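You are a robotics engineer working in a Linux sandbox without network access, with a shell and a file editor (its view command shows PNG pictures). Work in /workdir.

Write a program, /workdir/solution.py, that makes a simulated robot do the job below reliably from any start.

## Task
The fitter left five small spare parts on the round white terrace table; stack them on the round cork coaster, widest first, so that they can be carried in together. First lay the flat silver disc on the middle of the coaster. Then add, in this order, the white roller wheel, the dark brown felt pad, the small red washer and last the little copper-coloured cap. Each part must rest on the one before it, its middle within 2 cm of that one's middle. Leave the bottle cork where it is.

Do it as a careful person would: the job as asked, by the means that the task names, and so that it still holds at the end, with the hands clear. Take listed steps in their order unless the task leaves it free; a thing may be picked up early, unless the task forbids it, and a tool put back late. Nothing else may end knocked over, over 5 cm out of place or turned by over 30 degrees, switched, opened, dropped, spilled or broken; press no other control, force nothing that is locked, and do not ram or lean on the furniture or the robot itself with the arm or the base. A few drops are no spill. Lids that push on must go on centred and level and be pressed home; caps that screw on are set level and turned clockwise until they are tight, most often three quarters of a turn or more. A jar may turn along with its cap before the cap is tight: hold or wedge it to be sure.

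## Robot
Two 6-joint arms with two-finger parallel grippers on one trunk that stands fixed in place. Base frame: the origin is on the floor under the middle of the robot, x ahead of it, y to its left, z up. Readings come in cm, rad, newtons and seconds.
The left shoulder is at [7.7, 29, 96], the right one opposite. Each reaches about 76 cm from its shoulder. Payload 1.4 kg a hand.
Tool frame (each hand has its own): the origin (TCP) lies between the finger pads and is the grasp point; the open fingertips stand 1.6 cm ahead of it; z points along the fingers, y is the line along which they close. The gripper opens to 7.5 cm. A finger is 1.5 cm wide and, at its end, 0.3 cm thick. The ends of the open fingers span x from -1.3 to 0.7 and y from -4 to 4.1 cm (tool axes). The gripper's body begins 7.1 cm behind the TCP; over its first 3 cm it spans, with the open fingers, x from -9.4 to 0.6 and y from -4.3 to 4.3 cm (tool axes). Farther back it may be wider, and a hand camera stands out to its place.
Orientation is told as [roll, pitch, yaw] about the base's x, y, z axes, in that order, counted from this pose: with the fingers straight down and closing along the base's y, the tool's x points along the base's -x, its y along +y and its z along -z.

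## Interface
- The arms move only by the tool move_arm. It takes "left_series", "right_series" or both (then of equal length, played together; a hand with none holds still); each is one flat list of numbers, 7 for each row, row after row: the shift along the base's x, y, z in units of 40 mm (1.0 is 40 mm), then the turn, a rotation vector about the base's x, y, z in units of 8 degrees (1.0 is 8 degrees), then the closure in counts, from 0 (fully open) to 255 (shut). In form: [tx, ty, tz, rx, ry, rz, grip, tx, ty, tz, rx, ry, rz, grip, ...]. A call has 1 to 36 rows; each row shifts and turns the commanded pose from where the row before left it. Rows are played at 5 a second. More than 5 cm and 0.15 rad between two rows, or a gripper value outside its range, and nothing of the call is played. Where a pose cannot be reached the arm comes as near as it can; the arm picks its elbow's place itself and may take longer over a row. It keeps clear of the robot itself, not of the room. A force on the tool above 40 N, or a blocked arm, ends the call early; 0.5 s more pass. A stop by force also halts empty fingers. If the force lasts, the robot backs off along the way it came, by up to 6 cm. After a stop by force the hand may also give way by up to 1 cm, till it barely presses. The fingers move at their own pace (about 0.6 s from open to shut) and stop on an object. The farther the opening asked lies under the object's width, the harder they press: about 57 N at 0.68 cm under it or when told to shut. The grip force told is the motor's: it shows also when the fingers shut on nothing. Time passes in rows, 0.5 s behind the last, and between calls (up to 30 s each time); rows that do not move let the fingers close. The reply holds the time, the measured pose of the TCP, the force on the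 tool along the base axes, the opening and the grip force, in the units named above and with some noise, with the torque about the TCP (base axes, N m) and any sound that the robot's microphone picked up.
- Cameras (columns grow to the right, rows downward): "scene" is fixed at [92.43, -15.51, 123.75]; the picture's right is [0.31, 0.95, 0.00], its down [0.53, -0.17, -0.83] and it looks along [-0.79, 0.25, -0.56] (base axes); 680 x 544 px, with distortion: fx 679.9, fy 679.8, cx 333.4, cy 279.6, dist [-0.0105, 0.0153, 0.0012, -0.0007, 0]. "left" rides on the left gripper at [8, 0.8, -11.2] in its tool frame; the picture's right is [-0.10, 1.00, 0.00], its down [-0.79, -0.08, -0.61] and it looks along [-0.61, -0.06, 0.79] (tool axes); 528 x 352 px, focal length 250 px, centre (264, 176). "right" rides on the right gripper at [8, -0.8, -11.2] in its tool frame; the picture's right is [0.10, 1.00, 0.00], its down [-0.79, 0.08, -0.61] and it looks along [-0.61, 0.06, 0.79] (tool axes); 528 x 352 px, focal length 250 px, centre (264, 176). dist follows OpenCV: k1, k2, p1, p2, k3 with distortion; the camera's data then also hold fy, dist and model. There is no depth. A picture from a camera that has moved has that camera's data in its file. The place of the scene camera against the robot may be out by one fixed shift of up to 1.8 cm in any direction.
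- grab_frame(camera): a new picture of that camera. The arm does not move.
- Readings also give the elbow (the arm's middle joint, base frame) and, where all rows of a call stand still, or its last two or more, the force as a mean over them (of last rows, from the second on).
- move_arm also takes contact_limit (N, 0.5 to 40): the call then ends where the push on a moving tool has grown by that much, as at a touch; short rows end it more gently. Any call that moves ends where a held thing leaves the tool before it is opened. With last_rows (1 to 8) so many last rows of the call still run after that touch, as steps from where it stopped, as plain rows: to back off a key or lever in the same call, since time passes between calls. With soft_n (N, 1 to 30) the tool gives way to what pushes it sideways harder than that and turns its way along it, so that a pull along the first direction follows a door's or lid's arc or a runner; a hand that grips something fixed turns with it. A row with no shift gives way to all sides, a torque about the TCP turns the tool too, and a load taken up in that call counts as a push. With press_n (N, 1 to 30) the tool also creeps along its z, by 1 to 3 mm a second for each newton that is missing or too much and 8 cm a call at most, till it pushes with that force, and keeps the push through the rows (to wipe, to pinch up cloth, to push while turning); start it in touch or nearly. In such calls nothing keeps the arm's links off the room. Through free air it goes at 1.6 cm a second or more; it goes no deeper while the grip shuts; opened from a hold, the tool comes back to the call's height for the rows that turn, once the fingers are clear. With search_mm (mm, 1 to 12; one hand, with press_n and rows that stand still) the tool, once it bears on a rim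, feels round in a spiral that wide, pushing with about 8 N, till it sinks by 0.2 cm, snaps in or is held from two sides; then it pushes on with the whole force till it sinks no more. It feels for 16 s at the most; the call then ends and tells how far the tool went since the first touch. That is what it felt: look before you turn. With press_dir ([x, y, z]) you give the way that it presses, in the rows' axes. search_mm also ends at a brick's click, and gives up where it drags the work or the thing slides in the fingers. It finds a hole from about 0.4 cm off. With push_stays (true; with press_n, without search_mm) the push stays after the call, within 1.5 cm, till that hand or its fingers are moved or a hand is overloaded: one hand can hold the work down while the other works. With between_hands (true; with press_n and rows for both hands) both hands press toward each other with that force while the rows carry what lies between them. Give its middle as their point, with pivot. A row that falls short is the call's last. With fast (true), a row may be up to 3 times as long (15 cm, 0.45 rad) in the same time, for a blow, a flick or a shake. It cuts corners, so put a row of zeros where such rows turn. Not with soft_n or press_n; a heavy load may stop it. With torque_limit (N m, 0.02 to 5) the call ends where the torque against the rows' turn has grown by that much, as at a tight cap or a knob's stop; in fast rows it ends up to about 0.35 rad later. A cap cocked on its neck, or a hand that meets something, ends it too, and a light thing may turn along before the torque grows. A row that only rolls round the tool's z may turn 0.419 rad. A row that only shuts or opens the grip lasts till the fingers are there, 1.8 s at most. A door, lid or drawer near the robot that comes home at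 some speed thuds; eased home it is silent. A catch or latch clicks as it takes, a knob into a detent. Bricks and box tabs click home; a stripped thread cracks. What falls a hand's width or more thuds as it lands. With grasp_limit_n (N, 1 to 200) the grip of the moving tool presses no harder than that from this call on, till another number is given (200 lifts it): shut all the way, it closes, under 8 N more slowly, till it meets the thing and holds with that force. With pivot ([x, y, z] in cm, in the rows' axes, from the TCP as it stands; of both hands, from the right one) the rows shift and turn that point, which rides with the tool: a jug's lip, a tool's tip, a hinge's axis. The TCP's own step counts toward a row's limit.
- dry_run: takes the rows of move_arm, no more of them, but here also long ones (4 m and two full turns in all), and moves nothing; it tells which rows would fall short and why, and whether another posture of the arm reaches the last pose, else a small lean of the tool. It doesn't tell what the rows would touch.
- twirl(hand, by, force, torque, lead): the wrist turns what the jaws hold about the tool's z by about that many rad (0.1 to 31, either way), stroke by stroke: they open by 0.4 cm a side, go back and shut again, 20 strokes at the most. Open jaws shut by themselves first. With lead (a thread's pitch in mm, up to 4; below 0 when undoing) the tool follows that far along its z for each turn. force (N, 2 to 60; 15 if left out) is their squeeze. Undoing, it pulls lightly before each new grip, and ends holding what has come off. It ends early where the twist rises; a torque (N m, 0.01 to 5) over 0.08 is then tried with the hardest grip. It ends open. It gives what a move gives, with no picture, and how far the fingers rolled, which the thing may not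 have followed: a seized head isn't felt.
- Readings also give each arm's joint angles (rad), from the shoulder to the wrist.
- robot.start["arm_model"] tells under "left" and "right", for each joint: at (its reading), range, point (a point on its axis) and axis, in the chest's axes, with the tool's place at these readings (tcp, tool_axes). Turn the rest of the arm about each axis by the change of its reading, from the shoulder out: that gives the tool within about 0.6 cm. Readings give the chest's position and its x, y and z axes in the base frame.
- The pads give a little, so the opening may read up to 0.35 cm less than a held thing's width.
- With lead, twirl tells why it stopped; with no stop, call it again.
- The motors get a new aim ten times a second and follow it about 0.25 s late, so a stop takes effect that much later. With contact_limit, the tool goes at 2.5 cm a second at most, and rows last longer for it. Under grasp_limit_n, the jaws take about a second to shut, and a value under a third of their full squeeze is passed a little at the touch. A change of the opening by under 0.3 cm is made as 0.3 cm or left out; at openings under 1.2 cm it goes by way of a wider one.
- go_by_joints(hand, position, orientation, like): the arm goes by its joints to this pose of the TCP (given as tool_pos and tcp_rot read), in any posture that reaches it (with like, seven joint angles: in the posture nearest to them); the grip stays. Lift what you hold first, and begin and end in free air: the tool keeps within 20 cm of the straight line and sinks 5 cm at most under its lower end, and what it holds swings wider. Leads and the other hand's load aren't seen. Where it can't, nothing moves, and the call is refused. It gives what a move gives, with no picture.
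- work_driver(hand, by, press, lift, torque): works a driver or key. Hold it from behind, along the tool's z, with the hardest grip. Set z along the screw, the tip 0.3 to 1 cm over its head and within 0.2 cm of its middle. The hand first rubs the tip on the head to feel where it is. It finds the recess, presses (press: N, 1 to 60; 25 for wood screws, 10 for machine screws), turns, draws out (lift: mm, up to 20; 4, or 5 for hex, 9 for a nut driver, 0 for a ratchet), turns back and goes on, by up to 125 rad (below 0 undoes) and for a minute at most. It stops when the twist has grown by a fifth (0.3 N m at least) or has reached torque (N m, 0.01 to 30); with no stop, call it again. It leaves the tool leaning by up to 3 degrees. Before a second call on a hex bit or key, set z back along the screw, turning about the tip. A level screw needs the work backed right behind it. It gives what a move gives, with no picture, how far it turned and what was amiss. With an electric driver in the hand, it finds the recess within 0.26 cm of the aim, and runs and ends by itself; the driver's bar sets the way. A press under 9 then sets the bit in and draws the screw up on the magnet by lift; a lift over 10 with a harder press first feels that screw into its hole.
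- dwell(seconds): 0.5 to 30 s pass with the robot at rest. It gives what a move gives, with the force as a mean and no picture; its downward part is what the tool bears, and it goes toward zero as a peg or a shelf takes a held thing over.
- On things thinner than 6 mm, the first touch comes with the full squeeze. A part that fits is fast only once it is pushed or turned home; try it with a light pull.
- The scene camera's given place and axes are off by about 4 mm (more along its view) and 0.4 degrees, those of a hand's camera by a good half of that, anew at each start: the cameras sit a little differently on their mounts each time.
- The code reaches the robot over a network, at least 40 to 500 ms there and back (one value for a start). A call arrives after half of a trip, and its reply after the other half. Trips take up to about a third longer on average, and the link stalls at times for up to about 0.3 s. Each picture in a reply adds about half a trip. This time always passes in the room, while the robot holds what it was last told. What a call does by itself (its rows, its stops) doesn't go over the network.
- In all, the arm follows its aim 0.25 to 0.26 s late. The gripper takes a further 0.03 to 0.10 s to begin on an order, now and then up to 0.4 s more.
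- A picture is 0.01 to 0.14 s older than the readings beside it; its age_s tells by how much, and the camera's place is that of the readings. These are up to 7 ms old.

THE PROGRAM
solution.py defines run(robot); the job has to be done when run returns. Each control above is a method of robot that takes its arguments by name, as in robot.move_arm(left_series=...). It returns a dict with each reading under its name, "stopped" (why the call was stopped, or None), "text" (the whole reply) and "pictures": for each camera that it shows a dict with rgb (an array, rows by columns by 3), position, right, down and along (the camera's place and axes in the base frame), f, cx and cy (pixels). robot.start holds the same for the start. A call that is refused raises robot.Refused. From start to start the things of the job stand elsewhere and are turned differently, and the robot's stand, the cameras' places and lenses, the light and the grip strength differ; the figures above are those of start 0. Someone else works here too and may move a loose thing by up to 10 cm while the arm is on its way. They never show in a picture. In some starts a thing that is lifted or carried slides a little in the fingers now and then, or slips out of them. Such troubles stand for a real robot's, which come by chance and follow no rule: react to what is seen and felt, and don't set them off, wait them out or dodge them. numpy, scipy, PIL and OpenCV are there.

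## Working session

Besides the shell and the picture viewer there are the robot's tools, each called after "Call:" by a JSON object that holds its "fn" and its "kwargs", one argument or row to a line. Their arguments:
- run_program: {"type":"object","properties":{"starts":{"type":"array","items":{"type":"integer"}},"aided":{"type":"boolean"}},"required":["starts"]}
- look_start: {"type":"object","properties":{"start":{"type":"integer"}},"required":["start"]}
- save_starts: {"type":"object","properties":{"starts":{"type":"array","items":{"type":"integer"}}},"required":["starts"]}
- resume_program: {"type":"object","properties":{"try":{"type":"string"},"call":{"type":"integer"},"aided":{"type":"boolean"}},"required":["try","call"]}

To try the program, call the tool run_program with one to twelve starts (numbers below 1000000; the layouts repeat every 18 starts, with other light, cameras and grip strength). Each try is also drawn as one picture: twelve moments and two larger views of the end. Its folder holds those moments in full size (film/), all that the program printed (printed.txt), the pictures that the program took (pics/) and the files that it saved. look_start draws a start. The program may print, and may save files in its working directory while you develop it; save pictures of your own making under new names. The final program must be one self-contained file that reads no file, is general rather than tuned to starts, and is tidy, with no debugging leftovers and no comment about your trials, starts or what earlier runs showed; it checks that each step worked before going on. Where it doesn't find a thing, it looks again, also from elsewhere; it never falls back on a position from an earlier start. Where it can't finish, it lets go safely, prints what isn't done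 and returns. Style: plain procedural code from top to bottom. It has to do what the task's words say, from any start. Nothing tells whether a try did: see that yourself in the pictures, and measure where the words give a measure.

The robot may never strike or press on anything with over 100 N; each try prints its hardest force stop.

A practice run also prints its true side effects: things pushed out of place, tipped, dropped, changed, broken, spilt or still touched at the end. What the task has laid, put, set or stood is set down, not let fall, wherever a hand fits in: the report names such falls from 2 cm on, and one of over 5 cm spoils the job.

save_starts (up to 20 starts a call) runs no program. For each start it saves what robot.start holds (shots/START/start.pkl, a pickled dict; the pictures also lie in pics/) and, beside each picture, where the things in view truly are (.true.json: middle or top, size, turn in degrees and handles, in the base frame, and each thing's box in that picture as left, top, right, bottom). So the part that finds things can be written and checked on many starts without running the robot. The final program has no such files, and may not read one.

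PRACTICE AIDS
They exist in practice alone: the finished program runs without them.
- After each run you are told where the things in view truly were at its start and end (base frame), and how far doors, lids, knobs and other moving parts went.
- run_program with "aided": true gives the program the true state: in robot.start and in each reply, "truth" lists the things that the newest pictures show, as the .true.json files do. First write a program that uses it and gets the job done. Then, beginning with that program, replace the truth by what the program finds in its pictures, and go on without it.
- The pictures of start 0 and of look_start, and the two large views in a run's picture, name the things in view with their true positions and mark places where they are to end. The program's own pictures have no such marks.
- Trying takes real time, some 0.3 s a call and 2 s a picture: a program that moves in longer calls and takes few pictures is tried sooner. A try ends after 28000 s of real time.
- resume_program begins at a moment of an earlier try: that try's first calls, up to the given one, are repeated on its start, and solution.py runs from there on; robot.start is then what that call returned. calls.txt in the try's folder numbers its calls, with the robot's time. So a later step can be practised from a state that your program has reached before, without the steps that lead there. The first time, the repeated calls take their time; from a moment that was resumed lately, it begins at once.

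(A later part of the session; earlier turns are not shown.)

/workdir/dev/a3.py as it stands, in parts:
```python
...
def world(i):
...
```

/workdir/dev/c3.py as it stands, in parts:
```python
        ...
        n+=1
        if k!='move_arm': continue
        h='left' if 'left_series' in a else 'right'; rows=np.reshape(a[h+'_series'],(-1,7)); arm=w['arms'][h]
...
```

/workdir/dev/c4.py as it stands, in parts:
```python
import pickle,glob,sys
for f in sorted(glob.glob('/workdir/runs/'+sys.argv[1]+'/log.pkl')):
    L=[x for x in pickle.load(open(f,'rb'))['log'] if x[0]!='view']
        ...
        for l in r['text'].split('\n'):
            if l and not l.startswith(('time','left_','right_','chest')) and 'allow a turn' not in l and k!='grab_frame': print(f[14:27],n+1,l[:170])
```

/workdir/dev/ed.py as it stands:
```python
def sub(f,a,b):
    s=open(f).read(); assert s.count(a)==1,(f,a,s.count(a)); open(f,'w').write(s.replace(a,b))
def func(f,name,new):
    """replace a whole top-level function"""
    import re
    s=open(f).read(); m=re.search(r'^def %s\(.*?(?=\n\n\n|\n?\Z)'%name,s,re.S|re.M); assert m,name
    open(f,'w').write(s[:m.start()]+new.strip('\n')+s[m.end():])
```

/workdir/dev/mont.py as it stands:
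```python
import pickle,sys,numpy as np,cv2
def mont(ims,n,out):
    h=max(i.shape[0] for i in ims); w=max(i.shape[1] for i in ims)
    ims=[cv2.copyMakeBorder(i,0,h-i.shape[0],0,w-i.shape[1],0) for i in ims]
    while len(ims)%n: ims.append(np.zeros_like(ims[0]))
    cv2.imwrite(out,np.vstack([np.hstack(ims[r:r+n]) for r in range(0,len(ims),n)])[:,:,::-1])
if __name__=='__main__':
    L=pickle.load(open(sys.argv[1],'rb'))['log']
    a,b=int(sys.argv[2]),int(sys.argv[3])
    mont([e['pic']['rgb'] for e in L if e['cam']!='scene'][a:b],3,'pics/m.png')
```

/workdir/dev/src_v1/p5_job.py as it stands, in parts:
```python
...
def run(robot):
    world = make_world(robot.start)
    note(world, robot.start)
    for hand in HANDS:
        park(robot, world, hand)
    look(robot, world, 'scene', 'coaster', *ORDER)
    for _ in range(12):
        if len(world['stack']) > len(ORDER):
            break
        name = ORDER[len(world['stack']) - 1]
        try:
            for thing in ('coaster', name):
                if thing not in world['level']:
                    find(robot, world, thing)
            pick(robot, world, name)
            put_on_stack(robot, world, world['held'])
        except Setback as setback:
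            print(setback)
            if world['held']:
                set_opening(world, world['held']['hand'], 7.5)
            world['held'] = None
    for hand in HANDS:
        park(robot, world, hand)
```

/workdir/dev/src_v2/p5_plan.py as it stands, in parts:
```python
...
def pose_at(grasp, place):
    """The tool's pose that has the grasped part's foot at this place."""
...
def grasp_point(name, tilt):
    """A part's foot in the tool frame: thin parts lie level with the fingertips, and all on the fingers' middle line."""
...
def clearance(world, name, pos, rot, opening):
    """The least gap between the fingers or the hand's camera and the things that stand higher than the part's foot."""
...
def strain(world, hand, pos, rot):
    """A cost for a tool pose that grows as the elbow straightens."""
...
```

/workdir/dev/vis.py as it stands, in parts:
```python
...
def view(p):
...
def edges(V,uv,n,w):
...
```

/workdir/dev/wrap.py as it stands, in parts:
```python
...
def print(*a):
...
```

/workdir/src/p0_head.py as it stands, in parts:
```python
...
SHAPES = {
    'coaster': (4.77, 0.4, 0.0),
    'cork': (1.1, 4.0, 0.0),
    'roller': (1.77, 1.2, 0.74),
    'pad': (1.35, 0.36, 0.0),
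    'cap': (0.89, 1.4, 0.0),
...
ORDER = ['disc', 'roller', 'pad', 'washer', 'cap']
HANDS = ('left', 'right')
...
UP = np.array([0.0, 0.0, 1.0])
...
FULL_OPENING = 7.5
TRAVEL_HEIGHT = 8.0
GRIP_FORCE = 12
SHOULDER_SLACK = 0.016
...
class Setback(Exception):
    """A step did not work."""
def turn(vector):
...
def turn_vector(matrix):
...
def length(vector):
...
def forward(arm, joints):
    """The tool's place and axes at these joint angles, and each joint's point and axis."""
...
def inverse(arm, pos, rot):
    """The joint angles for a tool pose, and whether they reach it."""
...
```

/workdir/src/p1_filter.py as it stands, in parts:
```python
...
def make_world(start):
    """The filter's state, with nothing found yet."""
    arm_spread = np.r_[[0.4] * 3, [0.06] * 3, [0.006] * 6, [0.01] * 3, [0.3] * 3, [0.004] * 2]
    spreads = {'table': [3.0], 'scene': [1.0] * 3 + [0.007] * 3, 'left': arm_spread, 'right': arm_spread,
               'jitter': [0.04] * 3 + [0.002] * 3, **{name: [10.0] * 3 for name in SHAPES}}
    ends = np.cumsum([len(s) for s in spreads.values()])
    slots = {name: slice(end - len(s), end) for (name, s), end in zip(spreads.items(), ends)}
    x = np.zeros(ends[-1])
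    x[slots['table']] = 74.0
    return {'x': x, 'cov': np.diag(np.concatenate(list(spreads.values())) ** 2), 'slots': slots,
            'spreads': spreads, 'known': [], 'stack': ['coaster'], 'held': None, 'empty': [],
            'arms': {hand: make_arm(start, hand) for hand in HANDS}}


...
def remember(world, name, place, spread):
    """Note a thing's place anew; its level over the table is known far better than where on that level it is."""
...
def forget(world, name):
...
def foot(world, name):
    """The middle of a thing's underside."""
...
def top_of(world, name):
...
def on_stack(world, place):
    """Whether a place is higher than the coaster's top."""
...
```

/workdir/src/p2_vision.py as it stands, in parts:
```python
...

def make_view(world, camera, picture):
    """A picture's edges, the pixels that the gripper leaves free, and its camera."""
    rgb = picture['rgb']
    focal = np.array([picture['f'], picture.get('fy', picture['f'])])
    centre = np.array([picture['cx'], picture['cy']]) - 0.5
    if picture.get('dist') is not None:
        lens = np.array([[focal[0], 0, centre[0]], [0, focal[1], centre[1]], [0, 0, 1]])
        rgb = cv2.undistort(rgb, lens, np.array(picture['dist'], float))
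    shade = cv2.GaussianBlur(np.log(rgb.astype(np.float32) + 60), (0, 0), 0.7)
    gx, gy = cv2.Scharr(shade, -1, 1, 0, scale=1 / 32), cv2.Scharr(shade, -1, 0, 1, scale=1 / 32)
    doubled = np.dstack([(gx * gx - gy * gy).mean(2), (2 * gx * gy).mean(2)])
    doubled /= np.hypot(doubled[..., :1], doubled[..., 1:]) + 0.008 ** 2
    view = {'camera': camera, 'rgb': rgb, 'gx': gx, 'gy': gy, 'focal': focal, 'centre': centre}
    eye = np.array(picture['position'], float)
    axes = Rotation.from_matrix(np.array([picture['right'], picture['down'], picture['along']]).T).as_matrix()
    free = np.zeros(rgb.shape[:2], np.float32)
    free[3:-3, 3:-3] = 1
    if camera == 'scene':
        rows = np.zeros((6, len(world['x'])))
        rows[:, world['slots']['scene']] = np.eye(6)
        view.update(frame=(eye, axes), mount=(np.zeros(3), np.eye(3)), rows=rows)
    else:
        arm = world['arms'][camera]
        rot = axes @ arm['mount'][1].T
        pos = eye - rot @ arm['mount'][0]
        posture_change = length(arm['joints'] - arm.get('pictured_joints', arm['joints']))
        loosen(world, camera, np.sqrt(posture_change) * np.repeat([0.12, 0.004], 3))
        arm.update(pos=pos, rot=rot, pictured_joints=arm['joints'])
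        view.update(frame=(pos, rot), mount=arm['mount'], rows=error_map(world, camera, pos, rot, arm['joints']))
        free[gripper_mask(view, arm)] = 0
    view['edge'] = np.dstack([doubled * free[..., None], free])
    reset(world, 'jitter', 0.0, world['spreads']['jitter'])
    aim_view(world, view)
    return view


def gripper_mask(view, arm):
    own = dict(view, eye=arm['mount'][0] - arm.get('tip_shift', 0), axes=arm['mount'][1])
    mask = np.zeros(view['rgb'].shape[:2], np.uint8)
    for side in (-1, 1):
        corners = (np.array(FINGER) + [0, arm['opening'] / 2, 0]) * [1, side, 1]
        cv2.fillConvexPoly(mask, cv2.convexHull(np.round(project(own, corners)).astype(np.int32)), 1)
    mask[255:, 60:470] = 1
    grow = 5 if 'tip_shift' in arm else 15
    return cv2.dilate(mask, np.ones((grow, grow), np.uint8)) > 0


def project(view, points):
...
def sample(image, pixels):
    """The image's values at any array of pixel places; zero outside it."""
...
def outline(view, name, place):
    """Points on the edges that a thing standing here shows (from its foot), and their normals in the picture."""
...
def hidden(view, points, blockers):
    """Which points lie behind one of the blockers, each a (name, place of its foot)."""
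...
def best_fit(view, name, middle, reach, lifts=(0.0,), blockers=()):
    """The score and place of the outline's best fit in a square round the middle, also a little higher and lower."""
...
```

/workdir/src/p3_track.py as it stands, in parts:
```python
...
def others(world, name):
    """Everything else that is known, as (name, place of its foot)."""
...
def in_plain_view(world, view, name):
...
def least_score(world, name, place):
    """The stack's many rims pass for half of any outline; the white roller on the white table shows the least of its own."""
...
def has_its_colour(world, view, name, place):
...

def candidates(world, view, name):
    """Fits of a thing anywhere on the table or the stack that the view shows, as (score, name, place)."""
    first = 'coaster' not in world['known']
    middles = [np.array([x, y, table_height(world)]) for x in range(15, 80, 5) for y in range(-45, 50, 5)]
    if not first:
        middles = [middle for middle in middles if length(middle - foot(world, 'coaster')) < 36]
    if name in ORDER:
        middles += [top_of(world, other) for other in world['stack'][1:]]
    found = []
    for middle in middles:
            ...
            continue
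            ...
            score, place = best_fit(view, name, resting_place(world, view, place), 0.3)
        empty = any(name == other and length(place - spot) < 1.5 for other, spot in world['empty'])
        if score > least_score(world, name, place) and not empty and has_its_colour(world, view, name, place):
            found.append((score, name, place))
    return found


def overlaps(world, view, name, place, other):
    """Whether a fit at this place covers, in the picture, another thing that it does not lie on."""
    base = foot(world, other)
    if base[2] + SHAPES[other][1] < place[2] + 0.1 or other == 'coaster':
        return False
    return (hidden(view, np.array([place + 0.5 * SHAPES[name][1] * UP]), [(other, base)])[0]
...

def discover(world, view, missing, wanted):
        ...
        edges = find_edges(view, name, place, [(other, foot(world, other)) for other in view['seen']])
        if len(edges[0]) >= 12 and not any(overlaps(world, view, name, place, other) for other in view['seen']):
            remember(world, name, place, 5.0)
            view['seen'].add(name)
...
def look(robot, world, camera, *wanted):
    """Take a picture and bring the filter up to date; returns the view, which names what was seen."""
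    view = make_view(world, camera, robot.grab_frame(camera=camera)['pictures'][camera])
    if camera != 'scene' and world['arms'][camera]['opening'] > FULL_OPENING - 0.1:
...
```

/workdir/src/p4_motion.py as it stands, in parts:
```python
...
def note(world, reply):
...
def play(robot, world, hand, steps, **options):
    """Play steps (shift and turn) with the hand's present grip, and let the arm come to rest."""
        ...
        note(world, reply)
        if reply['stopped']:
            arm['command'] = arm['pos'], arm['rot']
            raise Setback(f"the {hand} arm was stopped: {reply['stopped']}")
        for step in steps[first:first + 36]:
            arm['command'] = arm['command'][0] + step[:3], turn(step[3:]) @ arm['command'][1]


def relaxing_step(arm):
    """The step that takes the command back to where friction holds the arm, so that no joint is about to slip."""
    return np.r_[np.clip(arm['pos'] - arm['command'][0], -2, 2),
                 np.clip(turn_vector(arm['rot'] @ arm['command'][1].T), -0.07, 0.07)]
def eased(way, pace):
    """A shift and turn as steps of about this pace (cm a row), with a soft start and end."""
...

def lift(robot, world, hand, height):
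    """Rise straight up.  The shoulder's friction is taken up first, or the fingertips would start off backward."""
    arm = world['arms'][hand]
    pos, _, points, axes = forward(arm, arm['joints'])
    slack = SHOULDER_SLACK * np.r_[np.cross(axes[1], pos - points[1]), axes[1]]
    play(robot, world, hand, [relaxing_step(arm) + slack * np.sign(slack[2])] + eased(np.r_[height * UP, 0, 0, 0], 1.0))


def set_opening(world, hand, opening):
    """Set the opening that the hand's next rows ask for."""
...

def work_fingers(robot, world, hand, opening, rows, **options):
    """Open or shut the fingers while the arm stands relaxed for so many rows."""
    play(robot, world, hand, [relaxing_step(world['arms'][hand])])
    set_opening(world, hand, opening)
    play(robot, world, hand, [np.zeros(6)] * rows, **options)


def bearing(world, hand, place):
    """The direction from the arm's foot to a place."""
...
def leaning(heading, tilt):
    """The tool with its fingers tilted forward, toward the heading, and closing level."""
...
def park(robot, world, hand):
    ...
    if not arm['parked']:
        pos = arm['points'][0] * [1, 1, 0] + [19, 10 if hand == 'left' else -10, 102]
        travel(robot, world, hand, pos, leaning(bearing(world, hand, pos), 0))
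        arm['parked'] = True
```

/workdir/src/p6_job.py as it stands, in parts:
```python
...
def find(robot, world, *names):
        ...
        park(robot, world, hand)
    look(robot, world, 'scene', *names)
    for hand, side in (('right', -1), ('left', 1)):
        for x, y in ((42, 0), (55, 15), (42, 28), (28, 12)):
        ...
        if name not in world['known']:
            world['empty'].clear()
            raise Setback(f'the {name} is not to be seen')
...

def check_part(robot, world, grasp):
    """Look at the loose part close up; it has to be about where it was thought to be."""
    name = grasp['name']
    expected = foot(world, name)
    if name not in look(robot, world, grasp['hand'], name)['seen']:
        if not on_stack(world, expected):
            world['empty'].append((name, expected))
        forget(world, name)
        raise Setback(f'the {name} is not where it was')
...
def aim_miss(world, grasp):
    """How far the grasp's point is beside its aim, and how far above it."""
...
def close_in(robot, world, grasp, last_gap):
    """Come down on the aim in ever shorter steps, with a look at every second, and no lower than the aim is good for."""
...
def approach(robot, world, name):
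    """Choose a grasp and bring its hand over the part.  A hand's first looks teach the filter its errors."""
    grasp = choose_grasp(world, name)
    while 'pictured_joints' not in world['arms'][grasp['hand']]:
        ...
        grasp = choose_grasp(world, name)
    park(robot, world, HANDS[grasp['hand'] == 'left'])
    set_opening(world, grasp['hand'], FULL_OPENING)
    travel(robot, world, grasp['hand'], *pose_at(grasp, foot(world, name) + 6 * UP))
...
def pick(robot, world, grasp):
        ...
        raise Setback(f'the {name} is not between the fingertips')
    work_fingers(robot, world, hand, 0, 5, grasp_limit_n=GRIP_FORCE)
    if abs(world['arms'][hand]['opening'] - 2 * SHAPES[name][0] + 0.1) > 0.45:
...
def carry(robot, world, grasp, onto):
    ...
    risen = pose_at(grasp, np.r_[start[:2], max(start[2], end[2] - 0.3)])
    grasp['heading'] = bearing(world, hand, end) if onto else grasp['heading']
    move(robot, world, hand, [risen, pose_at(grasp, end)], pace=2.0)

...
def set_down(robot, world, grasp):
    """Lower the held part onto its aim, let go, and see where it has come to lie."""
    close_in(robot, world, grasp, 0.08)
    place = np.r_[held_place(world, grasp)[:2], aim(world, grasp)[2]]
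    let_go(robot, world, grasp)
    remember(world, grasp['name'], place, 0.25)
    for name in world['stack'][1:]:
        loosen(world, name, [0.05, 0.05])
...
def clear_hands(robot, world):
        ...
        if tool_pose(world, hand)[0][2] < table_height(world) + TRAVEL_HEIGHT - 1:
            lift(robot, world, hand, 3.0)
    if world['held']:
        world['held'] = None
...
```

View /workdir/pics/m.png

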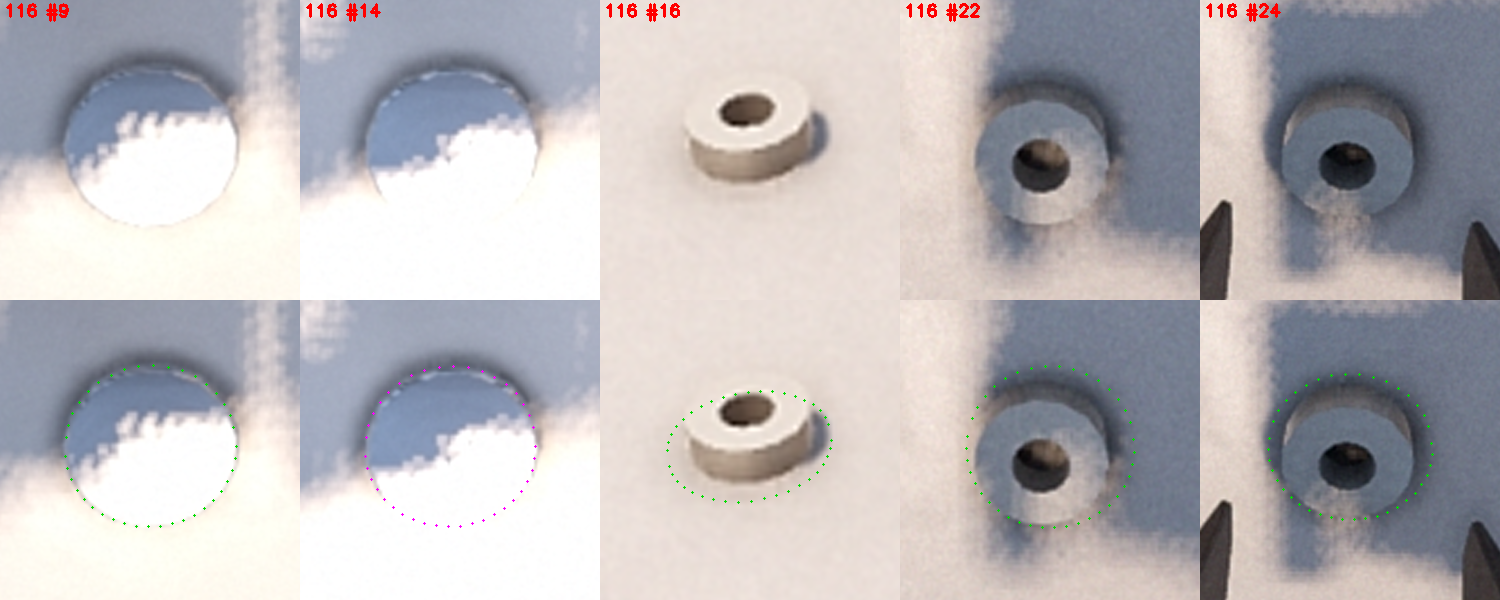

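```bash
cd /workdir; cat > dev/d3.py <<'EOF'
# compare edge measures: true and false scores on logged views
from lib import *
from collections import defaultdict
from multiprocessing import Pool
def variants(v):
    gx,gy=v['gx'],v['gy']; free=v['edge'][...,2]
    d=np.dstack([(gx*gx-gy*gy).mean(2),(2*gx*gy).mean(2)]); m2=np.hypot(d[...,0],d[...,1]); m=np.sqrt(m2); u=d/(m2[...,None]+1e-12)
    glare=cv2.erode((v['rgb'].min(2)>245).astype(np.uint8),np.ones((5,5),np.uint8))>0
    f2=free*~glare
    out={'old':v['edge']}
    for k,t in VAR:
        s=cv2.morphologyEx(m,cv2.MORPH_TOPHAT,cv2.getStructuringElement(cv2.MORPH_ELLIPSE,(k,k)))
        out['th%d_%g'%(k,t)]=np.dstack([u*(s*s/(s*s+t*t)*f2)[...,None],f2]).astype(np.float32)
    for k,t,p in VAR2:
        s=cv2.morphologyEx(m,cv2.MORPH_TOPHAT,cv2.getStructuringElement(cv2.MORPH_ELLIPSE,(k,k)))
        mx=cv2.dilate(s,np.ones((3,3),np.uint8))
        out['nm%d_%g_%g'%(k,t,p)]=np.dstack([u*(s*s/(s*s+t*t+(p*(mx-s))**2)*f2)[...,None],f2]).astype(np.float32)
    return out
VAR=[(7,.004),(7,.006),(9,.005)]; VAR2=[(7,.004,1.),(7,.003,1.5)]
def one(run_):
    cv2.setNumThreads(1); R=[]
    D=pickle.load(open(run_,'rb')); s=D['start']; w=make_world(s); note(w,s); L=D['log']
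    for i,(k,a,r) in enumerate(L):
        if k=='move_arm': note(w,r)
        if k=='grab_frame': pic=r['pictures'][a['camera']]
        if k!='view' or 'coaster' not in a['places']: continue
        if '112' in run_ and a['n']>95 or '116' in run_ and 15<a['n']<100: continue
        P=a['places']; v=make_view(w,a['camera'],pic); v.update(eye=a['eye'],axes=a['axes']); V=variants(v)
        if a['camera']!='scene' and w['arms'][a['camera']]['opening']>7.4: w['arms'][a['camera']].setdefault('tip_shift',np.zeros(3))
        kind='scene' if a['camera']=='scene' else 'hand'
        top=max((n for n in P if length((P[n]-P['coaster'])[:2])<1.5),key=lambda n:P[n][2])
        held=[n for n in P if a['camera']!='scene' and length(P[n]-w['arms'][a['camera']]['pos'])<3 and abs(w['arms'][a['camera']]['opening']-2*SHAPES[n][0])<.5]
        def rec(tag,n,pl,reach,bl): R.append((tag,n,kind,run_[5:17],a['n'],{key:best_fit(dict(v,edge=e),n,pl,reach,(0.,),bl)[0] for key,e in V.items()}))
        for n,pl in P.items():
            if (pl-v['eye'])@v['axes'][:,2]<5 or length(pl-v['eye'])>v['focal'][0]/7: continue
            pts=pl+outline(v,n,pl)[0]; bl=[(o,p) for o,p in P.items() if o!=n]
            vis=(sample(v['edge'],project(v,pts))[:,2]*~hidden(v,pts,bl)).mean()
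            if n in held: rec('held',n,pl,.3,[]); continue
            if vis<.8: continue
            onst=pl[2]>P['coaster'][2]+.3
            rec('true_st' if onst else 'true',n,pl,.4,bl)
            if not onst:
                for o in ORDER:
                    if o!=n: rec('false@'+n,o,pl,2.5,[])
            elif n==top and n!='cap' and not held: rec('false_st',ORDER[ORDER.index(n)+1],pl+SHAPES[n][1]*UP,1.,[])
    return R
if __name__=='__main__':
    with Pool(2) as p: R=sum(p.map(one,sorted(glob.glob('runs/'+sys.argv[1]+'/log.pkl')),1),[])
    pickle.dump(R,open('dev/d3.pkl','wb'))
EOF
cat > dev/d4.py <<'EOF'
import pickle,numpy as np
from collections import defaultdict
R=pickle.load(open('dev/d3.pkl','rb')); G=defaultdict(list)
for tag,n,kind,run,c,sc in R:
    if tag.startswith('false@'):
        if (tag[6:],n) not in [('roller','disc'),('disc','roller'),('cork','cap'),('cork','pad'),('pad','cap'),('cap','pad'),('cap','washer'),('washer','cap'),('coaster','disc')]: continue
        kind=''
    if n in('coaster','cork') or tag!='true': kind=''
    G[tag,n,kind].append(sc)
keys=list(R[0][-1]); print(' '*34,*['%-16s'%k for k in keys])
for g in sorted(G):
    q=[50,95,100] if g[0].startswith('false') else [2,10,50]
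    print('%-28s %4d '%(' '.join(g),len(G[g])),*['%.2f %.2f %.2f | '%tuple(np.percentile([s[k] for s in G[g]],q)) for k in keys],sep='')
EOF
time OMP_NUM_THREADS=1 python3 dev/d3.py '0[01][890]*' && python3 dev/d4.py
```

```text
                                   old              th7_0.004        th7_0.006        th9_0.005        nm7_0.004_1      nm7_0.003_1.5   
false@cap pad                 331 0.58 0.84 0.92 | 0.47 0.73 0.85 | 0.45 0.67 0.84 | 0.49 0.75 0.88 | 0.38 0.54 0.66 | 0.36 0.51 0.61 | 
false@cap washer              331 0.59 0.66 0.71 | 0.56 0.64 0.71 | 0.55 0.63 0.68 | 0.57 0.65 0.71 | 0.40 0.44 0.61 | 0.38 0.42 0.57 | 
false@coaster disc            577 0.76 0.95 0.98 | 0.71 0.96 0.99 | 0.69 0.95 0.98 | 0.72 0.96 0.98 | 0.55 0.89 0.95 | 0.51 0.85 0.93 | 
false@cork cap                216 0.48 0.65 0.78 | 0.45 0.57 0.69 | 0.45 0.55 0.65 | 0.46 0.58 0.70 | 0.37 0.46 0.52 | 0.36 0.44 0.49 | 
false@cork pad                216 0.61 0.74 0.80 | 0.53 0.67 0.73 | 0.50 0.65 0.70 | 0.54 0.69 0.75 | 0.37 0.52 0.59 | 0.35 0.48 0.57 | 
false@disc roller             149 0.40 0.47 0.55 | 0.38 0.56 0.63 | 0.36 0.54 0.59 | 0.39 0.56 0.64 | 0.29 0.42 0.45 | 0.27 0.39 0.42 | 
false@pad cap                 198 0.52 0.60 0.72 | 0.49 0.57 0.71 | 0.48 0.55 0.70 | 0.50 0.57 0.72 | 0.36 0.45 0.60 | 0.34 0.41 0.57 | 
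false@roller disc             182 0.67 0.81 0.91 | 0.55 0.69 0.87 | 0.49 0.64 0.78 | 0.58 0.74 0.90 | 0.43 0.56 0.75 | 0.41 0.53 0.69 | 
false@washer cap              346 0.65 0.88 0.92 | 0.59 0.81 0.88 | 0.58 0.80 0.87 | 0.59 0.82 0.88 | 0.52 0.63 0.70 | 0.49 0.60 0.66 | 
false_st cap                   27 0.77 0.85 0.87 | 0.73 0.79 0.81 | 0.71 0.78 0.79 | 0.74 0.82 0.85 | 0.51 0.59 0.59 | 0.46 0.53 0.54 | 
false_st pad                   28 0.58 0.77 0.80 | 0.52 0.71 0.72 | 0.50 0.69 0.71 | 0.53 0.73 0.76 | 0.40 0.46 0.51 | 0.37 0.42 0.47 | 
false_st roller               115 0.43 0.50 0.52 | 0.41 0.46 0.56 | 0.39 0.43 0.54 | 0.42 0.47 0.57 | 0.31 0.36 0.39 | 0.29 0.34 0.36 | 
false_st washer                55 0.43 0.60 0.64 | 0.38 0.58 0.62 | 0.36 0.57 0.61 | 0.42 0.59 0.61 | 0.29 0.47 0.50 | 0.27 0.44 0.47 | 
held cap                       84 0.64 0.75 0.85 | 0.58 0.74 0.84 | 0.56 0.74 0.83 | 0.58 0.75 0.84 | 0.41 0.62 0.73 | 0.37 0.59 0.69 | 
held disc                      74 0.74 0.82 0.92 | 0.73 0.80 0.91 | 0.72 0.79 0.90 | 0.73 0.81 0.92 | 0.57 0.65 0.77 | 0.52 0.60 0.72 | 
held pad                       85 0.83 0.86 0.91 | 0.75 0.78 0.88 | 0.70 0.74 0.87 | 0.76 0.79 0.88 | 0.57 0.65 0.75 | 0.52 0.59 0.71 | 
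held roller                    82 0.70 0.78 0.86 | 0.70 0.75 0.85 | 0.68 0.74 0.84 | 0.70 0.76 0.85 | 0.59 0.62 0.72 | 0.53 0.56 0.67 | 
held washer                    93 0.36 0.45 0.81 | 0.38 0.41 0.80 | 0.37 0.40 0.78 | 0.38 0.41 0.80 | 0.29 0.32 0.63 | 0.25 0.30 0.58 | 
true cap hand                 307 0.80 0.85 0.88 | 0.79 0.82 0.87 | 0.78 0.81 0.86 | 0.79 0.83 0.88 | 0.63 0.70 0.75 | 0.58 0.66 0.71 | 
true cap scene                 24 0.86 0.89 0.91 | 0.86 0.87 0.90 | 0.86 0.86 0.89 | 0.86 0.87 0.91 | 0.73 0.75 0.78 | 0.67 0.71 0.74 | 
true coaster                  577 0.92 0.94 0.96 | 0.87 0.92 0.96 | 0.86 0.90 0.95 | 0.88 0.92 0.96 | 0.68 0.76 0.86 | 0.60 0.70 0.81 | 
true cork                     216 0.77 0.86 0.90 | 0.76 0.86 0.90 | 0.75 0.86 0.90 | 0.77 0.86 0.90 | 0.69 0.78 0.85 | 0.65 0.73 0.81 | 
true disc hand                130 0.62 0.71 0.84 | 0.62 0.69 0.83 | 0.58 0.67 0.82 | 0.62 0.70 0.83 | 0.46 0.54 0.68 | 0.42 0.50 0.63 | 
true disc scene                19 0.80 0.88 0.94 | 0.83 0.87 0.94 | 0.80 0.85 0.93 | 0.82 0.87 0.94 | 0.70 0.73 0.84 | 0.65 0.69 0.79 | 
true pad hand                 175 0.89 0.94 0.97 | 0.89 0.94 0.97 | 0.89 0.93 0.97 | 0.89 0.94 0.97 | 0.80 0.87 0.92 | 0.75 0.83 0.89 | 
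true pad scene                 23 0.97 0.98 0.98 | 0.97 0.98 0.98 | 0.97 0.98 0.98 | 0.97 0.98 0.98 | 0.93 0.94 0.95 | 0.90 0.91 0.92 | 
true roller hand              167 0.52 0.58 0.78 | 0.52 0.56 0.74 | 0.51 0.55 0.71 | 0.53 0.57 0.75 | 0.42 0.49 0.64 | 0.40 0.46 0.60 | 
true roller scene              15 0.63 0.66 0.81 | 0.65 0.67 0.84 | 0.61 0.64 0.81 | 0.64 0.66 0.83 | 0.57 0.60 0.77 | 0.55 0.58 0.74 | 
true washer hand              329 0.78 0.84 0.91 | 0.77 0.84 0.91 | 0.75 0.83 0.90 | 0.77 0.84 0.91 | 0.63 0.69 0.80 | 0.58 0.64 0.75 | 
true washer scene              17 0.81 0.82 0.90 | 0.80 0.80 0.89 | 0.79 0.80 0.89 | 0.80 0.80 0.89 | 0.66 0.69 0.73 | 0.64 0.65 0.70 | 
true_st cap                    59 0.50 0.56 0.72 | 0.45 0.50 0.72 | 0.44 0.48 0.71 | 0.47 0.51 0.72 | 0.36 0.39 0.62 | 0.33 0.35 0.57 | 
true_st disc                  136 0.78 0.88 0.93 | 0.73 0.85 0.93 | 0.70 0.82 0.92 | 0.76 0.87 0.93 | 0.58 0.64 0.76 | 0.56 0.60 0.70 | 
true_st pad                    77 0.84 0.91 0.95 | 0.83 0.90 0.95 | 0.83 0.89 0.95 | 0.84 0.90 0.95 | 0.73 0.80 0.88 | 0.69 0.75 0.84 | 
true_st roller                 43 0.78 0.82 0.88 | 0.76 0.79 0.85 | 0.75 0.77 0.83 | 0.77 0.80 0.85 | 0.63 0.66 0.72 | 0.58 0.60 0.67 | 
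true_st washer                 65 0.37 0.77 0.85 | 0.34 0.75 0.83 | 0.34 0.70 0.82 | 0.33 0.76 0.84 | 0.28 0.55 0.66 | 0.25 0.49 0.60 | 
real	3m41.949s
user	7m9.054s
sys	0m2.570s
```

```bash
cd /workdir; python3 - <<'EOF'
import sys; sys.path.insert(0,'dev')
from ed import *
V='src/p2_vision.py'; T='src/p3_track.py'; M='src/p4_motion.py'; P='src/p5_plan.py'; J='src/p6_job.py'
sub(V,'''def make_view(''','''def edge_field(gx, gy):
    """Each pixel's edge direction as a vector at twice its angle: long on a sharp edge, short on a soft shadow."""
    doubled = np.dstack([(gx * gx - gy * gy).mean(2), (2 * gx * gy).mean(2)])
    power = np.linalg.norm(doubled, axis=2) + 1e-12
    sharp = cv2.morphologyEx(np.sqrt(power), cv2.MORPH_TOPHAT, cv2.getStructuringElement(cv2.MORPH_ELLIPSE, (7, 7)))
    return doubled * (sharp ** 2 / (sharp ** 2 + 0.005 ** 2) / power)[..., None]


def make_view(''')
sub(V,'''    doubled = np.dstack([(gx * gx - gy * gy).mean(2), (2 * gx * gy).mean(2)])
    doubled /= np.hypot(doubled[..., :1], doubled[..., 1:]) + 0.008 ** 2
''','')
sub(V,"the pixels that the gripper leaves free","the pixels that glare and the gripper leave free")
sub(V,'''    free[3:-3, 3:-3] = 1
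''','''    free[3:-3, 3:-3] = cv2.erode(rgb.min(2), np.ones((5, 5), np.uint8))[3:-3, 3:-3] < 246
''')
sub(V,"np.dstack([doubled * free[..., None], free])","np.dstack([edge_field(gx, gy) * free[..., None], free])")
EOF
cat > dev/d5.py <<'EOF'
# every part "wanted" in logged views: what would be found if its place were forgotten, and what if it were out of sight
from lib import *
from multiprocessing import Pool
from collections import Counter
def one(run_):
    cv2.setNumThreads(1); R=[]
    D=pickle.load(open(run_,'rb')); s=D['start']; w=make_world(s); note(w,s); L=D['log']; cnt=0
    for i,(k,a,r) in enumerate(L):
        if k=='move_arm': note(w,r)
        if k=='grab_frame': pic=r['pictures'][a['camera']]
        if k!='view' or 'coaster' not in a['places']: continue
        if '112' in run_ and a['n']>95 or '116' in run_ and 15<a['n']<100: continue
        cam=a['camera']; P=a['places']
        if cam!='scene' and (w['arms'][cam]['pos'][2]<78 or any(length(P[n]-w['arms'][cam]['pos'])<3 and abs(w['arms'][cam]['opening']-2*SHAPES[n][0])<.5 for n in P)): continue
        v=make_view(w,cam,pic); v.update(eye=a['eye'],axes=a['axes'])
        w['x'][0]=P['coaster'][2]; w['known']=[]
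        for n in P: remember(w,n,P[n],.1)
        st=['coaster']
        for n in ORDER:
            if n in P and length((P[n]-P[st[-1]])[:2])<1.2 and P[n][2]>P[st[-1]][2]+.2: st.append(n)
            else: break
        for name in ORDER[max(len(st)-2,0):len(st)]:
            if name not in P: continue
            w['stack']=[n for n in st if n!=name]; vis=in_plain_view(w,v,name); forget(w,name)
            C=sorted([(sc,pl) for sc,_,pl in candidates(w,v,name) if not any(overlaps(w,v,name,pl,o) for o in w['known'])],key=lambda c:-c[0])
            true=max([sc for sc,pl in C if length(pl-P[name])<.8],default=0); false=[(sc,pl) for sc,pl in C if length(pl-P[name])>SHAPES[name][0]*2+1]
            R.append((run_[5:17],a['n'],cam,name,name in st,vis,true,false[0][0] if false else 0,false[0][1]-P['coaster'] if false else None, bool(C) and length(C[0][1]-P[name])))
            remember(w,name,P[name],.1)
    return R
if __name__=='__main__':
    with Pool(2) as p: R=sum(p.map(one,sorted(glob.glob('runs/'+sys.argv[1]+'/log.pkl')),1),[])
    pickle.dump(R,open('dev/d5.pkl','wb'))
    for name in ORDER:
        for st in (False,True):
            for sc in (False,True):
                X=[r for r in R if r[3]==name and r[4]==st and (r[2]=='scene')==sc]; V=[r for r in X if r[5]]
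                if X: print(name,'stack' if st else 'table','scene' if sc else 'hand','views',len(X),'plain',len(V),'found',sum(r[6]>0 for r in V),'false',sum(r[7]>0 for r in X),'wrong best',sum(r[9]>.8 for r in X))
    for r in [r for r in R if r[7]>0 or r[9]>.8][:25]: print(*r[:6],'%.2f %.2f'%r[6:8],r[8],'%.1f'%r[9])
EOF
time OMP_NUM_THREADS=1 python3 dev/d5.py '0[01][890]*'
```

```text
disc table hand views 78 plain 63 found 52 false 8 wrong best 2
disc table scene views 23 plain 22 found 22 false 1 wrong best 0
disc stack hand views 97 plain 59 found 56 false 3 wrong best 2
disc stack scene views 7 plain 7 found 7 false 0 wrong best 0
roller table hand views 89 plain 72 found 67 false 2 wrong best 0
roller table scene views 7 plain 6 found 6 false 0 wrong best 0
roller stack hand views 51 plain 28 found 12 false 0 wrong best 0
pad table hand views 51 plain 46 found 45 false 0 wrong best 0
pad stack hand views 61 plain 53 found 53 false 0 wrong best 0
washer table hand views 61 plain 48 found 46 false 1 wrong best 0
washer stack hand views 68 plain 27 found 21 false 0 wrong best 0
washer stack scene views 8 plain 6 found 0 false 0 wrong best 0
cap table hand views 62 plain 51 found 51 false 0 wrong best 0
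cap table scene views 2 plain 2 found 0 false 0 wrong best 0
cap stack hand views 47 plain 44 found 33 false 0 wrong best 0
cap stack scene views 29 plain 28 found 12 false 0 wrong best 0
008_start15/ 7 left disc False True 0.00 0.71 [ -0.99 -15.22   0.  ] 30.4
008_start15/ 9 left disc False True 0.80 0.63 [ -1.87 -15.46   0.  ] 0.1
008_start15/ 11 left disc False True 0.84 0.57 [ -1.72 -15.59   0.  ] 0.0
008_start2/l 9 left disc False True 0.77 0.72 [ -3.85 -15.37   0.  ] 0.0
008_start5/l 9 left disc False True 0.82 0.65 [ -2.11 -15.61   0.  ] 0.0
009_start100 3 scene disc False True 0.96 0.63 [-10.52  36.42   0.  ] 0.1
009_start100 5 left disc False False 0.90 0.56 [ -3.02 -14.72   0.  ] 0.1
009_start101 22 left disc True False 0.00 0.00 None 3.3
009_start101 39 right disc True True 0.95 0.60 [11.15 -1.9   0.  ] 0.2
009_start104 9 left disc False True 0.68 0.67 [ -2.73 -15.36   0.  ] 0.4
009_start104 24 left disc True False 0.00 0.00 None 3.6
009_start105 46 left roller False True 0.52 0.52 [ -6.47 -37.33   0.  ] 0.1
010_start107 96 right washer False True 0.90 0.58 [-16.27  32.29   0.  ] 0.1
010_start112 45 right disc True False 0.94 0.56 [11.07 -0.88  0.  ] 0.2
010_start113 34 left roller False False 0.68 0.48 [ -6.58 -34.37   0.  ] 0.1
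010_start116 7 left disc False True 0.00 0.56 [ -0.62 -15.32   0.  ] 30.5
010_start117 35 left disc True True 0.95 0.61 [-11.13 -36.02   0.  ] 0.0
real	3m50.531s
user	7m13.876s
sys	0m5.601s
```

```bash
cd /workdir; cat > dev/t1.py <<'EOF'
from lib import *
s=pickle.load(open('shots/0/start.pkl','rb')); w=make_world(s); note(w,s); arm=w['arms']['left']; print(arm['range'].T, arm['points'][0])
for r,z,t in [(21.5,102,0),(21.5,102,.15),(23,100,.15),(25,90,.1),(44,90,.1),(25,82,0),(18,76,0),(15,76,0)]:
    print(r,z,t,*inverse(arm,arm['points'][0]*[1,1,0]+[r,0,z],leaning(0,t)))
EOF
python3 dev/t1.py
```

```text
[[-2.58 -1.54  0.03 -1.54  0.03 -2.06]
 [ 3.02  2.06  3.05  1.54  3.11  2.06]] [ 6.  30.  91.9]
21.5 102 0 [ 0.   -0.04  1.71  1.48  1.57 -0.  ] False
21.5 102 0.15 [-0.   -0.17  1.81  1.36  1.57 -0.  ] True
23 100 0.15 [ 0.   -0.13  1.85  1.27  1.57 -0.  ] True
25 90 0.1 [0.   0.04 2.09 0.91 1.57 0.  ] True
44 90 0.1 [0.   0.79 1.03 1.22 1.57 0.  ] True
25 82 0 [0.   0.28 2.18 0.68 1.57 0.  ] True
18 76 0 [-0.    0.27  2.55  0.32  1.57 -0.  ] True
15 76 0 [-0.    0.19  2.68  0.28  1.57 -0.  ] True
```

```bash
cd /workdir; python3 - <<'EOF'
import sys; sys.path.insert(0,'dev')
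from ed import *
V='src/p2_vision.py'; T='src/p3_track.py'; M='src/p4_motion.py'; P='src/p5_plan.py'; J='src/p6_job.py'
sub(M,'''        if reply['stopped']:
            arm['command'] = arm['pos'], arm['rot']
            raise Setback(f"the {hand} arm was stopped: {reply['stopped']}")
        for step in steps[first:first + 36]:
            arm['command'] = arm['command'][0] + step[:3], turn(step[3:]) @ arm['command'][1]
''','''        for step in steps[first:first + 36]:
            arm['command'] = arm['command'][0] + step[:3], turn(step[3:]) @ arm['command'][1]
        if reply['stopped'] or 'short by' in reply['text']:
            arm['command'] = arm['pos'], arm['rot']
        if reply['stopped']:
            raise Setback(f"the {hand} arm was stopped: {reply['stopped']}")
''')
func(M,'relaxing_step','''
def relax(robot, world, hand):
    """Take the command back to where friction holds the arm, so that no joint is about to slip."""
    arm = world['arms'][hand]
    pos, rot = arm['pos'], arm['rot']
    play(robot, world, hand, eased(np.r_[pos - arm['command'][0], turn_vector(rot @ arm['command'][1].T)], 2.0))
    if length(arm['pos'] - pos) > 0.3:
        arm['command'] = arm['pos'], arm['rot']
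''')
func(M,'lift','''
def lift(robot, world, hand, height):
    """Rise straight up.  The shoulder's friction is taken up first, or the fingertips would start off backward."""
    pos, _, points, axes = forward(world['arms'][hand], world['arms'][hand]['joints'])
    slack = SHOULDER_SLACK * np.r_[np.cross(axes[1], pos - points[1]), axes[1]]
    play(robot, world, hand, [slack * np.sign(slack[2])] + eased(np.r_[height * UP, 0, 0, 0], 1.0))
''')
func(M,'work_fingers','''
def work_fingers(robot, world, hand, opening, rows, **options):
    """Open or shut the fingers while the arm stands still for so many rows."""
    set_opening(world, hand, opening)
    play(robot, world, hand, [np.zeros(6)] * rows, **options)
''')
sub(M,"[19, 10 if hand == 'left' else -10, 102]","[20, 11 if hand == 'left' else -11, 100]")
sub(M,"leaning(bearing(world, hand, pos), 0))","leaning(bearing(world, hand, pos), 0.15))")
sub('src/p1_filter.py',"'empty': []","'tried': []")
sub(T,'''        empty = any(name == other and length(place - spot) < 1.5 for other, spot in world['empty'])
        if score > least_score(world, name, place) and not empty and has_its_colour(world, view, name, place):
''','''        score -= 0.1 * len(earlier_grasps(world, name, place))
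        if score > least_score(world, name, place) and has_its_colour(world, view, name, place):
''')
sub(T,"foot(world, 'coaster')) < 36]","foot(world, 'coaster')) < SEARCH_RADIUS]")
sub('src/p0_head.py',"TRAVEL_HEIGHT =","SEARCH_RADIUS = 31.0\nTRAVEL_HEIGHT =")
sub(T,'''def candidates(''','''def earlier_grasps(world, name, place):
    """The grasps that were begun for a part at this place."""
    return [grasp for grasp in world['tried'] if grasp['name'] == name and length(place - grasp['origin']) < 1.5]


def candidates(''')
sub(T,'''        if len(edges[0]) >= 12 and not any(overlaps(world, view, name, place, other) for other in view['seen']):
''','''        if len(edges[0]) >= 12 and not any(overlaps(view, name, place, *other) for other in others(world, name)):
''')
sub(T,'''def overlaps(world, view, name, place, other):
    """Whether a fit at this place covers, in the picture, another thing that it does not lie on."""
    base = foot(world, other)
    if base[2] + SHAPES[other][1] < place[2] + 0.1 or other == 'coaster':
''','''def overlaps(view, name, place, other, base):
    """Whether a fit at this place covers, in the picture, another thing that it does not lie on."""
    if base[2] + SHAPES[other][1] < place[2] + 0.1 or 'coaster' in (name, other):
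''')
func(P,'choose_grasp','''
def grasp_options(world, name):
    """Grasps with their costs: the more upright, the clearer of other things and the less like one that failed, the better."""
    place = foot(world, name)
    failed = earlier_grasps(world, name, place)
    options = []
    for hand in HANDS:
        for swing in np.radians([0, 15, -15, 30, -30, 45, -45, 60, -60, 80, -80]):
            heading = bearing(world, hand, place) + swing
            repeats = sum(grasp['hand'] == hand and abs(grasp['swing'] - swing) < 0.4 for grasp in failed)
            for tilt in np.radians(np.arange(0, 52, 3)):
                grasp = {'name': name, 'hand': hand, 'origin': place, 'swing': swing, 'heading': heading, 'tilt': tilt,
                         'point': grasp_point(name, tilt), 'opening': 2 * SHAPES[name][0] + 1.7}
                gap = clearance(world, name, *pose_at(grasp, place), grasp['opening'])
                cost = tilt ** 2 + 0.2 * swing ** 2 + max(0.0, 0.8 - gap) + 0.2 * repeats
                options.append((cost + 0.02 * world['arms'][hand]['parked'], grasp))
    return options


def choose_grasp(world, name):
    """The best of the grasps that reach both the part and the stack."""
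    goal = top_of(world, world['stack'][-1])
    best, least, at_goal = None, np.inf, {}
    for cost, grasp in sorted(grasp_options(world, name), key=lambda option: option[0]):
        hand, tilt = grasp['hand'], grasp['tilt']
        if (hand, tilt) not in at_goal and cost < least:
            at_goal[hand, tilt] = strain(world, hand, *pose_at(dict(grasp, heading=bearing(world, hand, goal)), goal))
        if cost < least and cost + at_goal[hand, tilt] < least:
            cost += max(at_goal[hand, tilt], strain(world, hand, *pose_at(grasp, grasp['origin'])))
            if cost < least:
                best, least = grasp, cost
    if best is None:
        raise Setback(f'the {name} is out of reach')
    return best
''')
sub(J,'''        if not on_stack(world, expected):
            world['empty'].append((name, expected))
''','')
sub(J,"world['empty'].clear()","world['tried'].clear()")
sub(J,'''    look(robot, world, 'scene', *names)
''','''    look(robot, world, 'scene', 'coaster', *ORDER)
''')
sub(J,'''    park(robot, world, HANDS[grasp['hand'] == 'left'])
''','''    world['tried'].append(grasp)
    park(robot, world, HANDS[grasp['hand'] == 'left'])
''')
sub(J,'''            break
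    check_part(robot, world, grasp)
    if aim_miss(world, grasp)[0] > 0.4:
''','''            break
    relax(robot, world, hand)
    check_part(robot, world, grasp)
    if aim_miss(world, grasp)[0] > 0.45:
''')
sub(J,'''    close_in(robot, world, grasp, 0.08)
''','''    close_in(robot, world, grasp, 0.08)
    relax(robot, world, grasp['hand'])
    if aim_miss(world, grasp)[0] > 0.5:
        close_in(robot, world, grasp, 0.08)
''')
sub(J,'''            lift(robot, world, hand, 3.0)
    if world''','''            relax(robot, world, hand)
            lift(robot, world, hand, 3.0)
    if world''')
sub(J,'''    grasp['heading'] = bearing(world, hand, end) if onto else grasp['heading']
''','''    grasp['heading'] = bearing(world, hand, end) + (0 if onto else grasp['swing'])
''')
EOF
sed -i "s/overlaps(w,v,name,pl,o) for o in w\['known'\]/overlaps(v,name,pl,*o) for o in others(w,name)/" dev/d5.py
dev/build.sh; OMP_NUM_THREADS=1 python3 dev/b6.py | grep -v "missing \(set()\|{'cork'}\) wrong {}"; grep -A16 '== roller' runs/010_start107/trace.txt | tail -1 >/dev/null; awk '/== roller/{c++} c==2' runs/010_start107/trace.txt | cut -c1-215 | sed 's/ | read z [0-9.]*//; s/ ([0-9.]*s)//' | sed -n '12,32p'; grep '^\*\*' runs/010_start107/trace.txt
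```

```text
1154 solution.py
10 [-0.84 -1.36 -1.77] 6s missing {'pad', 'disc'} wrong {} max 0.47
17 [-0.99  0.59 -1.42] 12s missing {'roller'} wrong {} max 0.38
53 [ 0.9  -0.47 -0.42] 5s missing {'roller'} wrong {'cap': array([ 46.03, -16.94,  73.28])} max 17.44
#52   look right z 73.63 coaster 0.94 washer 0.92 roller 0.78 disc 0.92 | h 0.21 roll 0.1 miss [0.21 0.04 0.09]
#53 87s r cmd [0.   0.02 0.38] got [0.   0.02 0.04] tip [ 44.27 -16.8 ] h 0.25 roll 0.2 tilt 8.4 w 5.19 F [1. 0. 0.] g 0 miss [0.2  0.03 0.05]
#54 90s r cmd [0. 0. 0.] got [ 0.   -0.02 -0.01] tip [ 44.27 -16.82] h 0.24 roll 0.2 tilt 8.4 w 3.42 F [-0.  0.  0.] g 15 miss [0.2  0.05 0.06]
#55 92s r cmd [0.31 0.1  2.26] got [-0.2  -0.07  1.35] tip [ 44.07 -16.88] h 1.59 roll 0.1 tilt 8.3 w 3.42 F [-0.  1. -2.] g 15
#56   look right z 73.63 coaster 0.97 washer 0.94 disc 0.92 | h 1.51 roll -0.0 miss [ 5.73 14.09 -0.46] held 0.85 [ 0.   -0.02  0.  ] near 0.85
#57 95s r cmd [ 0.62 15.33  0.95] got [ 1.39 15.5   2.14] tip [45.8  -1.65] h 3.50 roll 0.1 tilt 10.8 w 3.36 F [2. 0. 1.] g 12 miss [-0.8   0.31 -2.47]
#58   look right z 73.59 coaster 0.96 pad 0.98 cap 0.86 cork 0.64 disc 0.95 | h 3.42 roll -0.0 miss [-0.66  0.71 -2.39] held 0.85 [-0.06 -0.02  0.  ] near 0.85
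#59 97s r cmd [-0.87  0.25 -1.26] got [-0.79  0.16 -0.97] tip [44.99 -1.96] h 2.49 roll 0.0 tilt 9.0 w 3.36 F [-2. -2.  2.] g 12 miss [-0.02  0.11 -1.42]
#60 99s r cmd [-0.08  0.08 -0.76] got [-0.13  0.3  -0.62] tip [44.86 -1.66] h 1.87 roll -0.1 tilt 9.1 w 3.36 F [1. 2. 2.] g 12 miss [-0.09 -0.2  -0.8 ]
#61   look right z 73.57 coaster 0.96 pad 0.98 cap 0.87 disc 0.97 | h 1.91 roll -0.2 miss [-0.09 -0.12 -0.84] held 0.89 [0.   0.04 0.  ] near 0.89
#62 101s r cmd [ 0.03 -0.17 -0.48] got [-0.21 -0.23 -0.67] tip [44.65 -1.96] h 1.26 roll -0.1 tilt 8.5 w 3.36 F [-2. -2.  1.] g 12 miss [ 0.25 -0.09 -0.19]
#63 102s r cmd [0.24 0.06 0.08] got [ 0.23  0.09 -0.08] tip [44.89 -1.87] h 1.17 roll -0.1 tilt 8.8 w 3.36 F [-3. -2.  1.] g 13 miss [-0.01 -0.02 -0.1 ]
#64   look right z 73.57 coaster 0.96 pad 0.95 cap 0.81 disc 0.96 | h 1.19 roll -0.2 miss [ 0.   -0.12 -0.12] held 0.90 [0.02 0.   0.  ] near 0.90
#65 104s r cmd [0.07 0.06 0.41] got [0.03 0.   0.02] tip [44.87 -1.79] h 1.21 roll -0.1 tilt 8.8 w 3.36 F [ 0.  1. -0.] g 12 miss [-0.04 -0.09 -0.15]
#66 105s r cmd [0. 0. 0.] got [ 0.   -0.01  0.  ] tip [44.87 -1.8 ] h 1.21 roll -0.1 tilt 8.8 w 4.55 F [-1.  0.  0.] g 0 miss [-0.03 -0.08 -0.15]
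#67 108s r cmd [0.27 0.17 3.78] got [-0.2  -0.15  2.69] tip [44.67 -1.93] h 3.91 roll -0.2 tilt 8.4 w 4.55 F [-6. -4. -2.] g 0
#68   look right z 73.57 coaster 0.96 pad 0.97 cap 0.92 cork 0.56 disc 0.95 roller 0.90 | h 3.91 roll -0.2 miss [ 0.16  0.02 -2.84]
** stacked disc [-0.13  0.03  0.04] roller [-0.    0.12  0.01]
== pad: right tilt 9 swing 0 at [34.55  9.54 73.58] level 0.00 tip_shift [ 0.11 -0.06  0.18]
#69 111s r cmd [-10.91  11.34   2.19] got [-10.43  11.61   3.52] tip [34.85  9.58] h 7.29 roll 0.0 tilt 10.4 w 7.45 F [-3. -6.  0.] g 0 miss [-0.56  0.22 -7.3 ]
#70   look right z 73.61 coaster 0.77 pad 0.97 cork 0.92 roller 0.94 | h 7.31 roll -0.0 miss [-0.39  0.5  -7.31]
** stacked disc [-0.15 -0.1   0.  ]
** stacked disc [-0.13  0.03  0.04] roller [-0.    0.12  0.01]
** stacked disc [-0.12  0.05  0.05] roller [-0.03  0.17  0.04] pad [-0.13 -0.05 -0.  ]
** stacked disc [-0.1   0.07  0.06] roller [-0.05  0.17  0.02] pad [-0.12 -0.07 -0.  ] washer [-0.5   0.26  0.  ]
** stacked disc [-0.08  0.11  0.06] roller [-0.07  0.14  0.02] pad [ 0.03  0.02 -0.  ] washer [-0.67  0.18  0.01] cap [-0.1 -0.1 -0. ]
```

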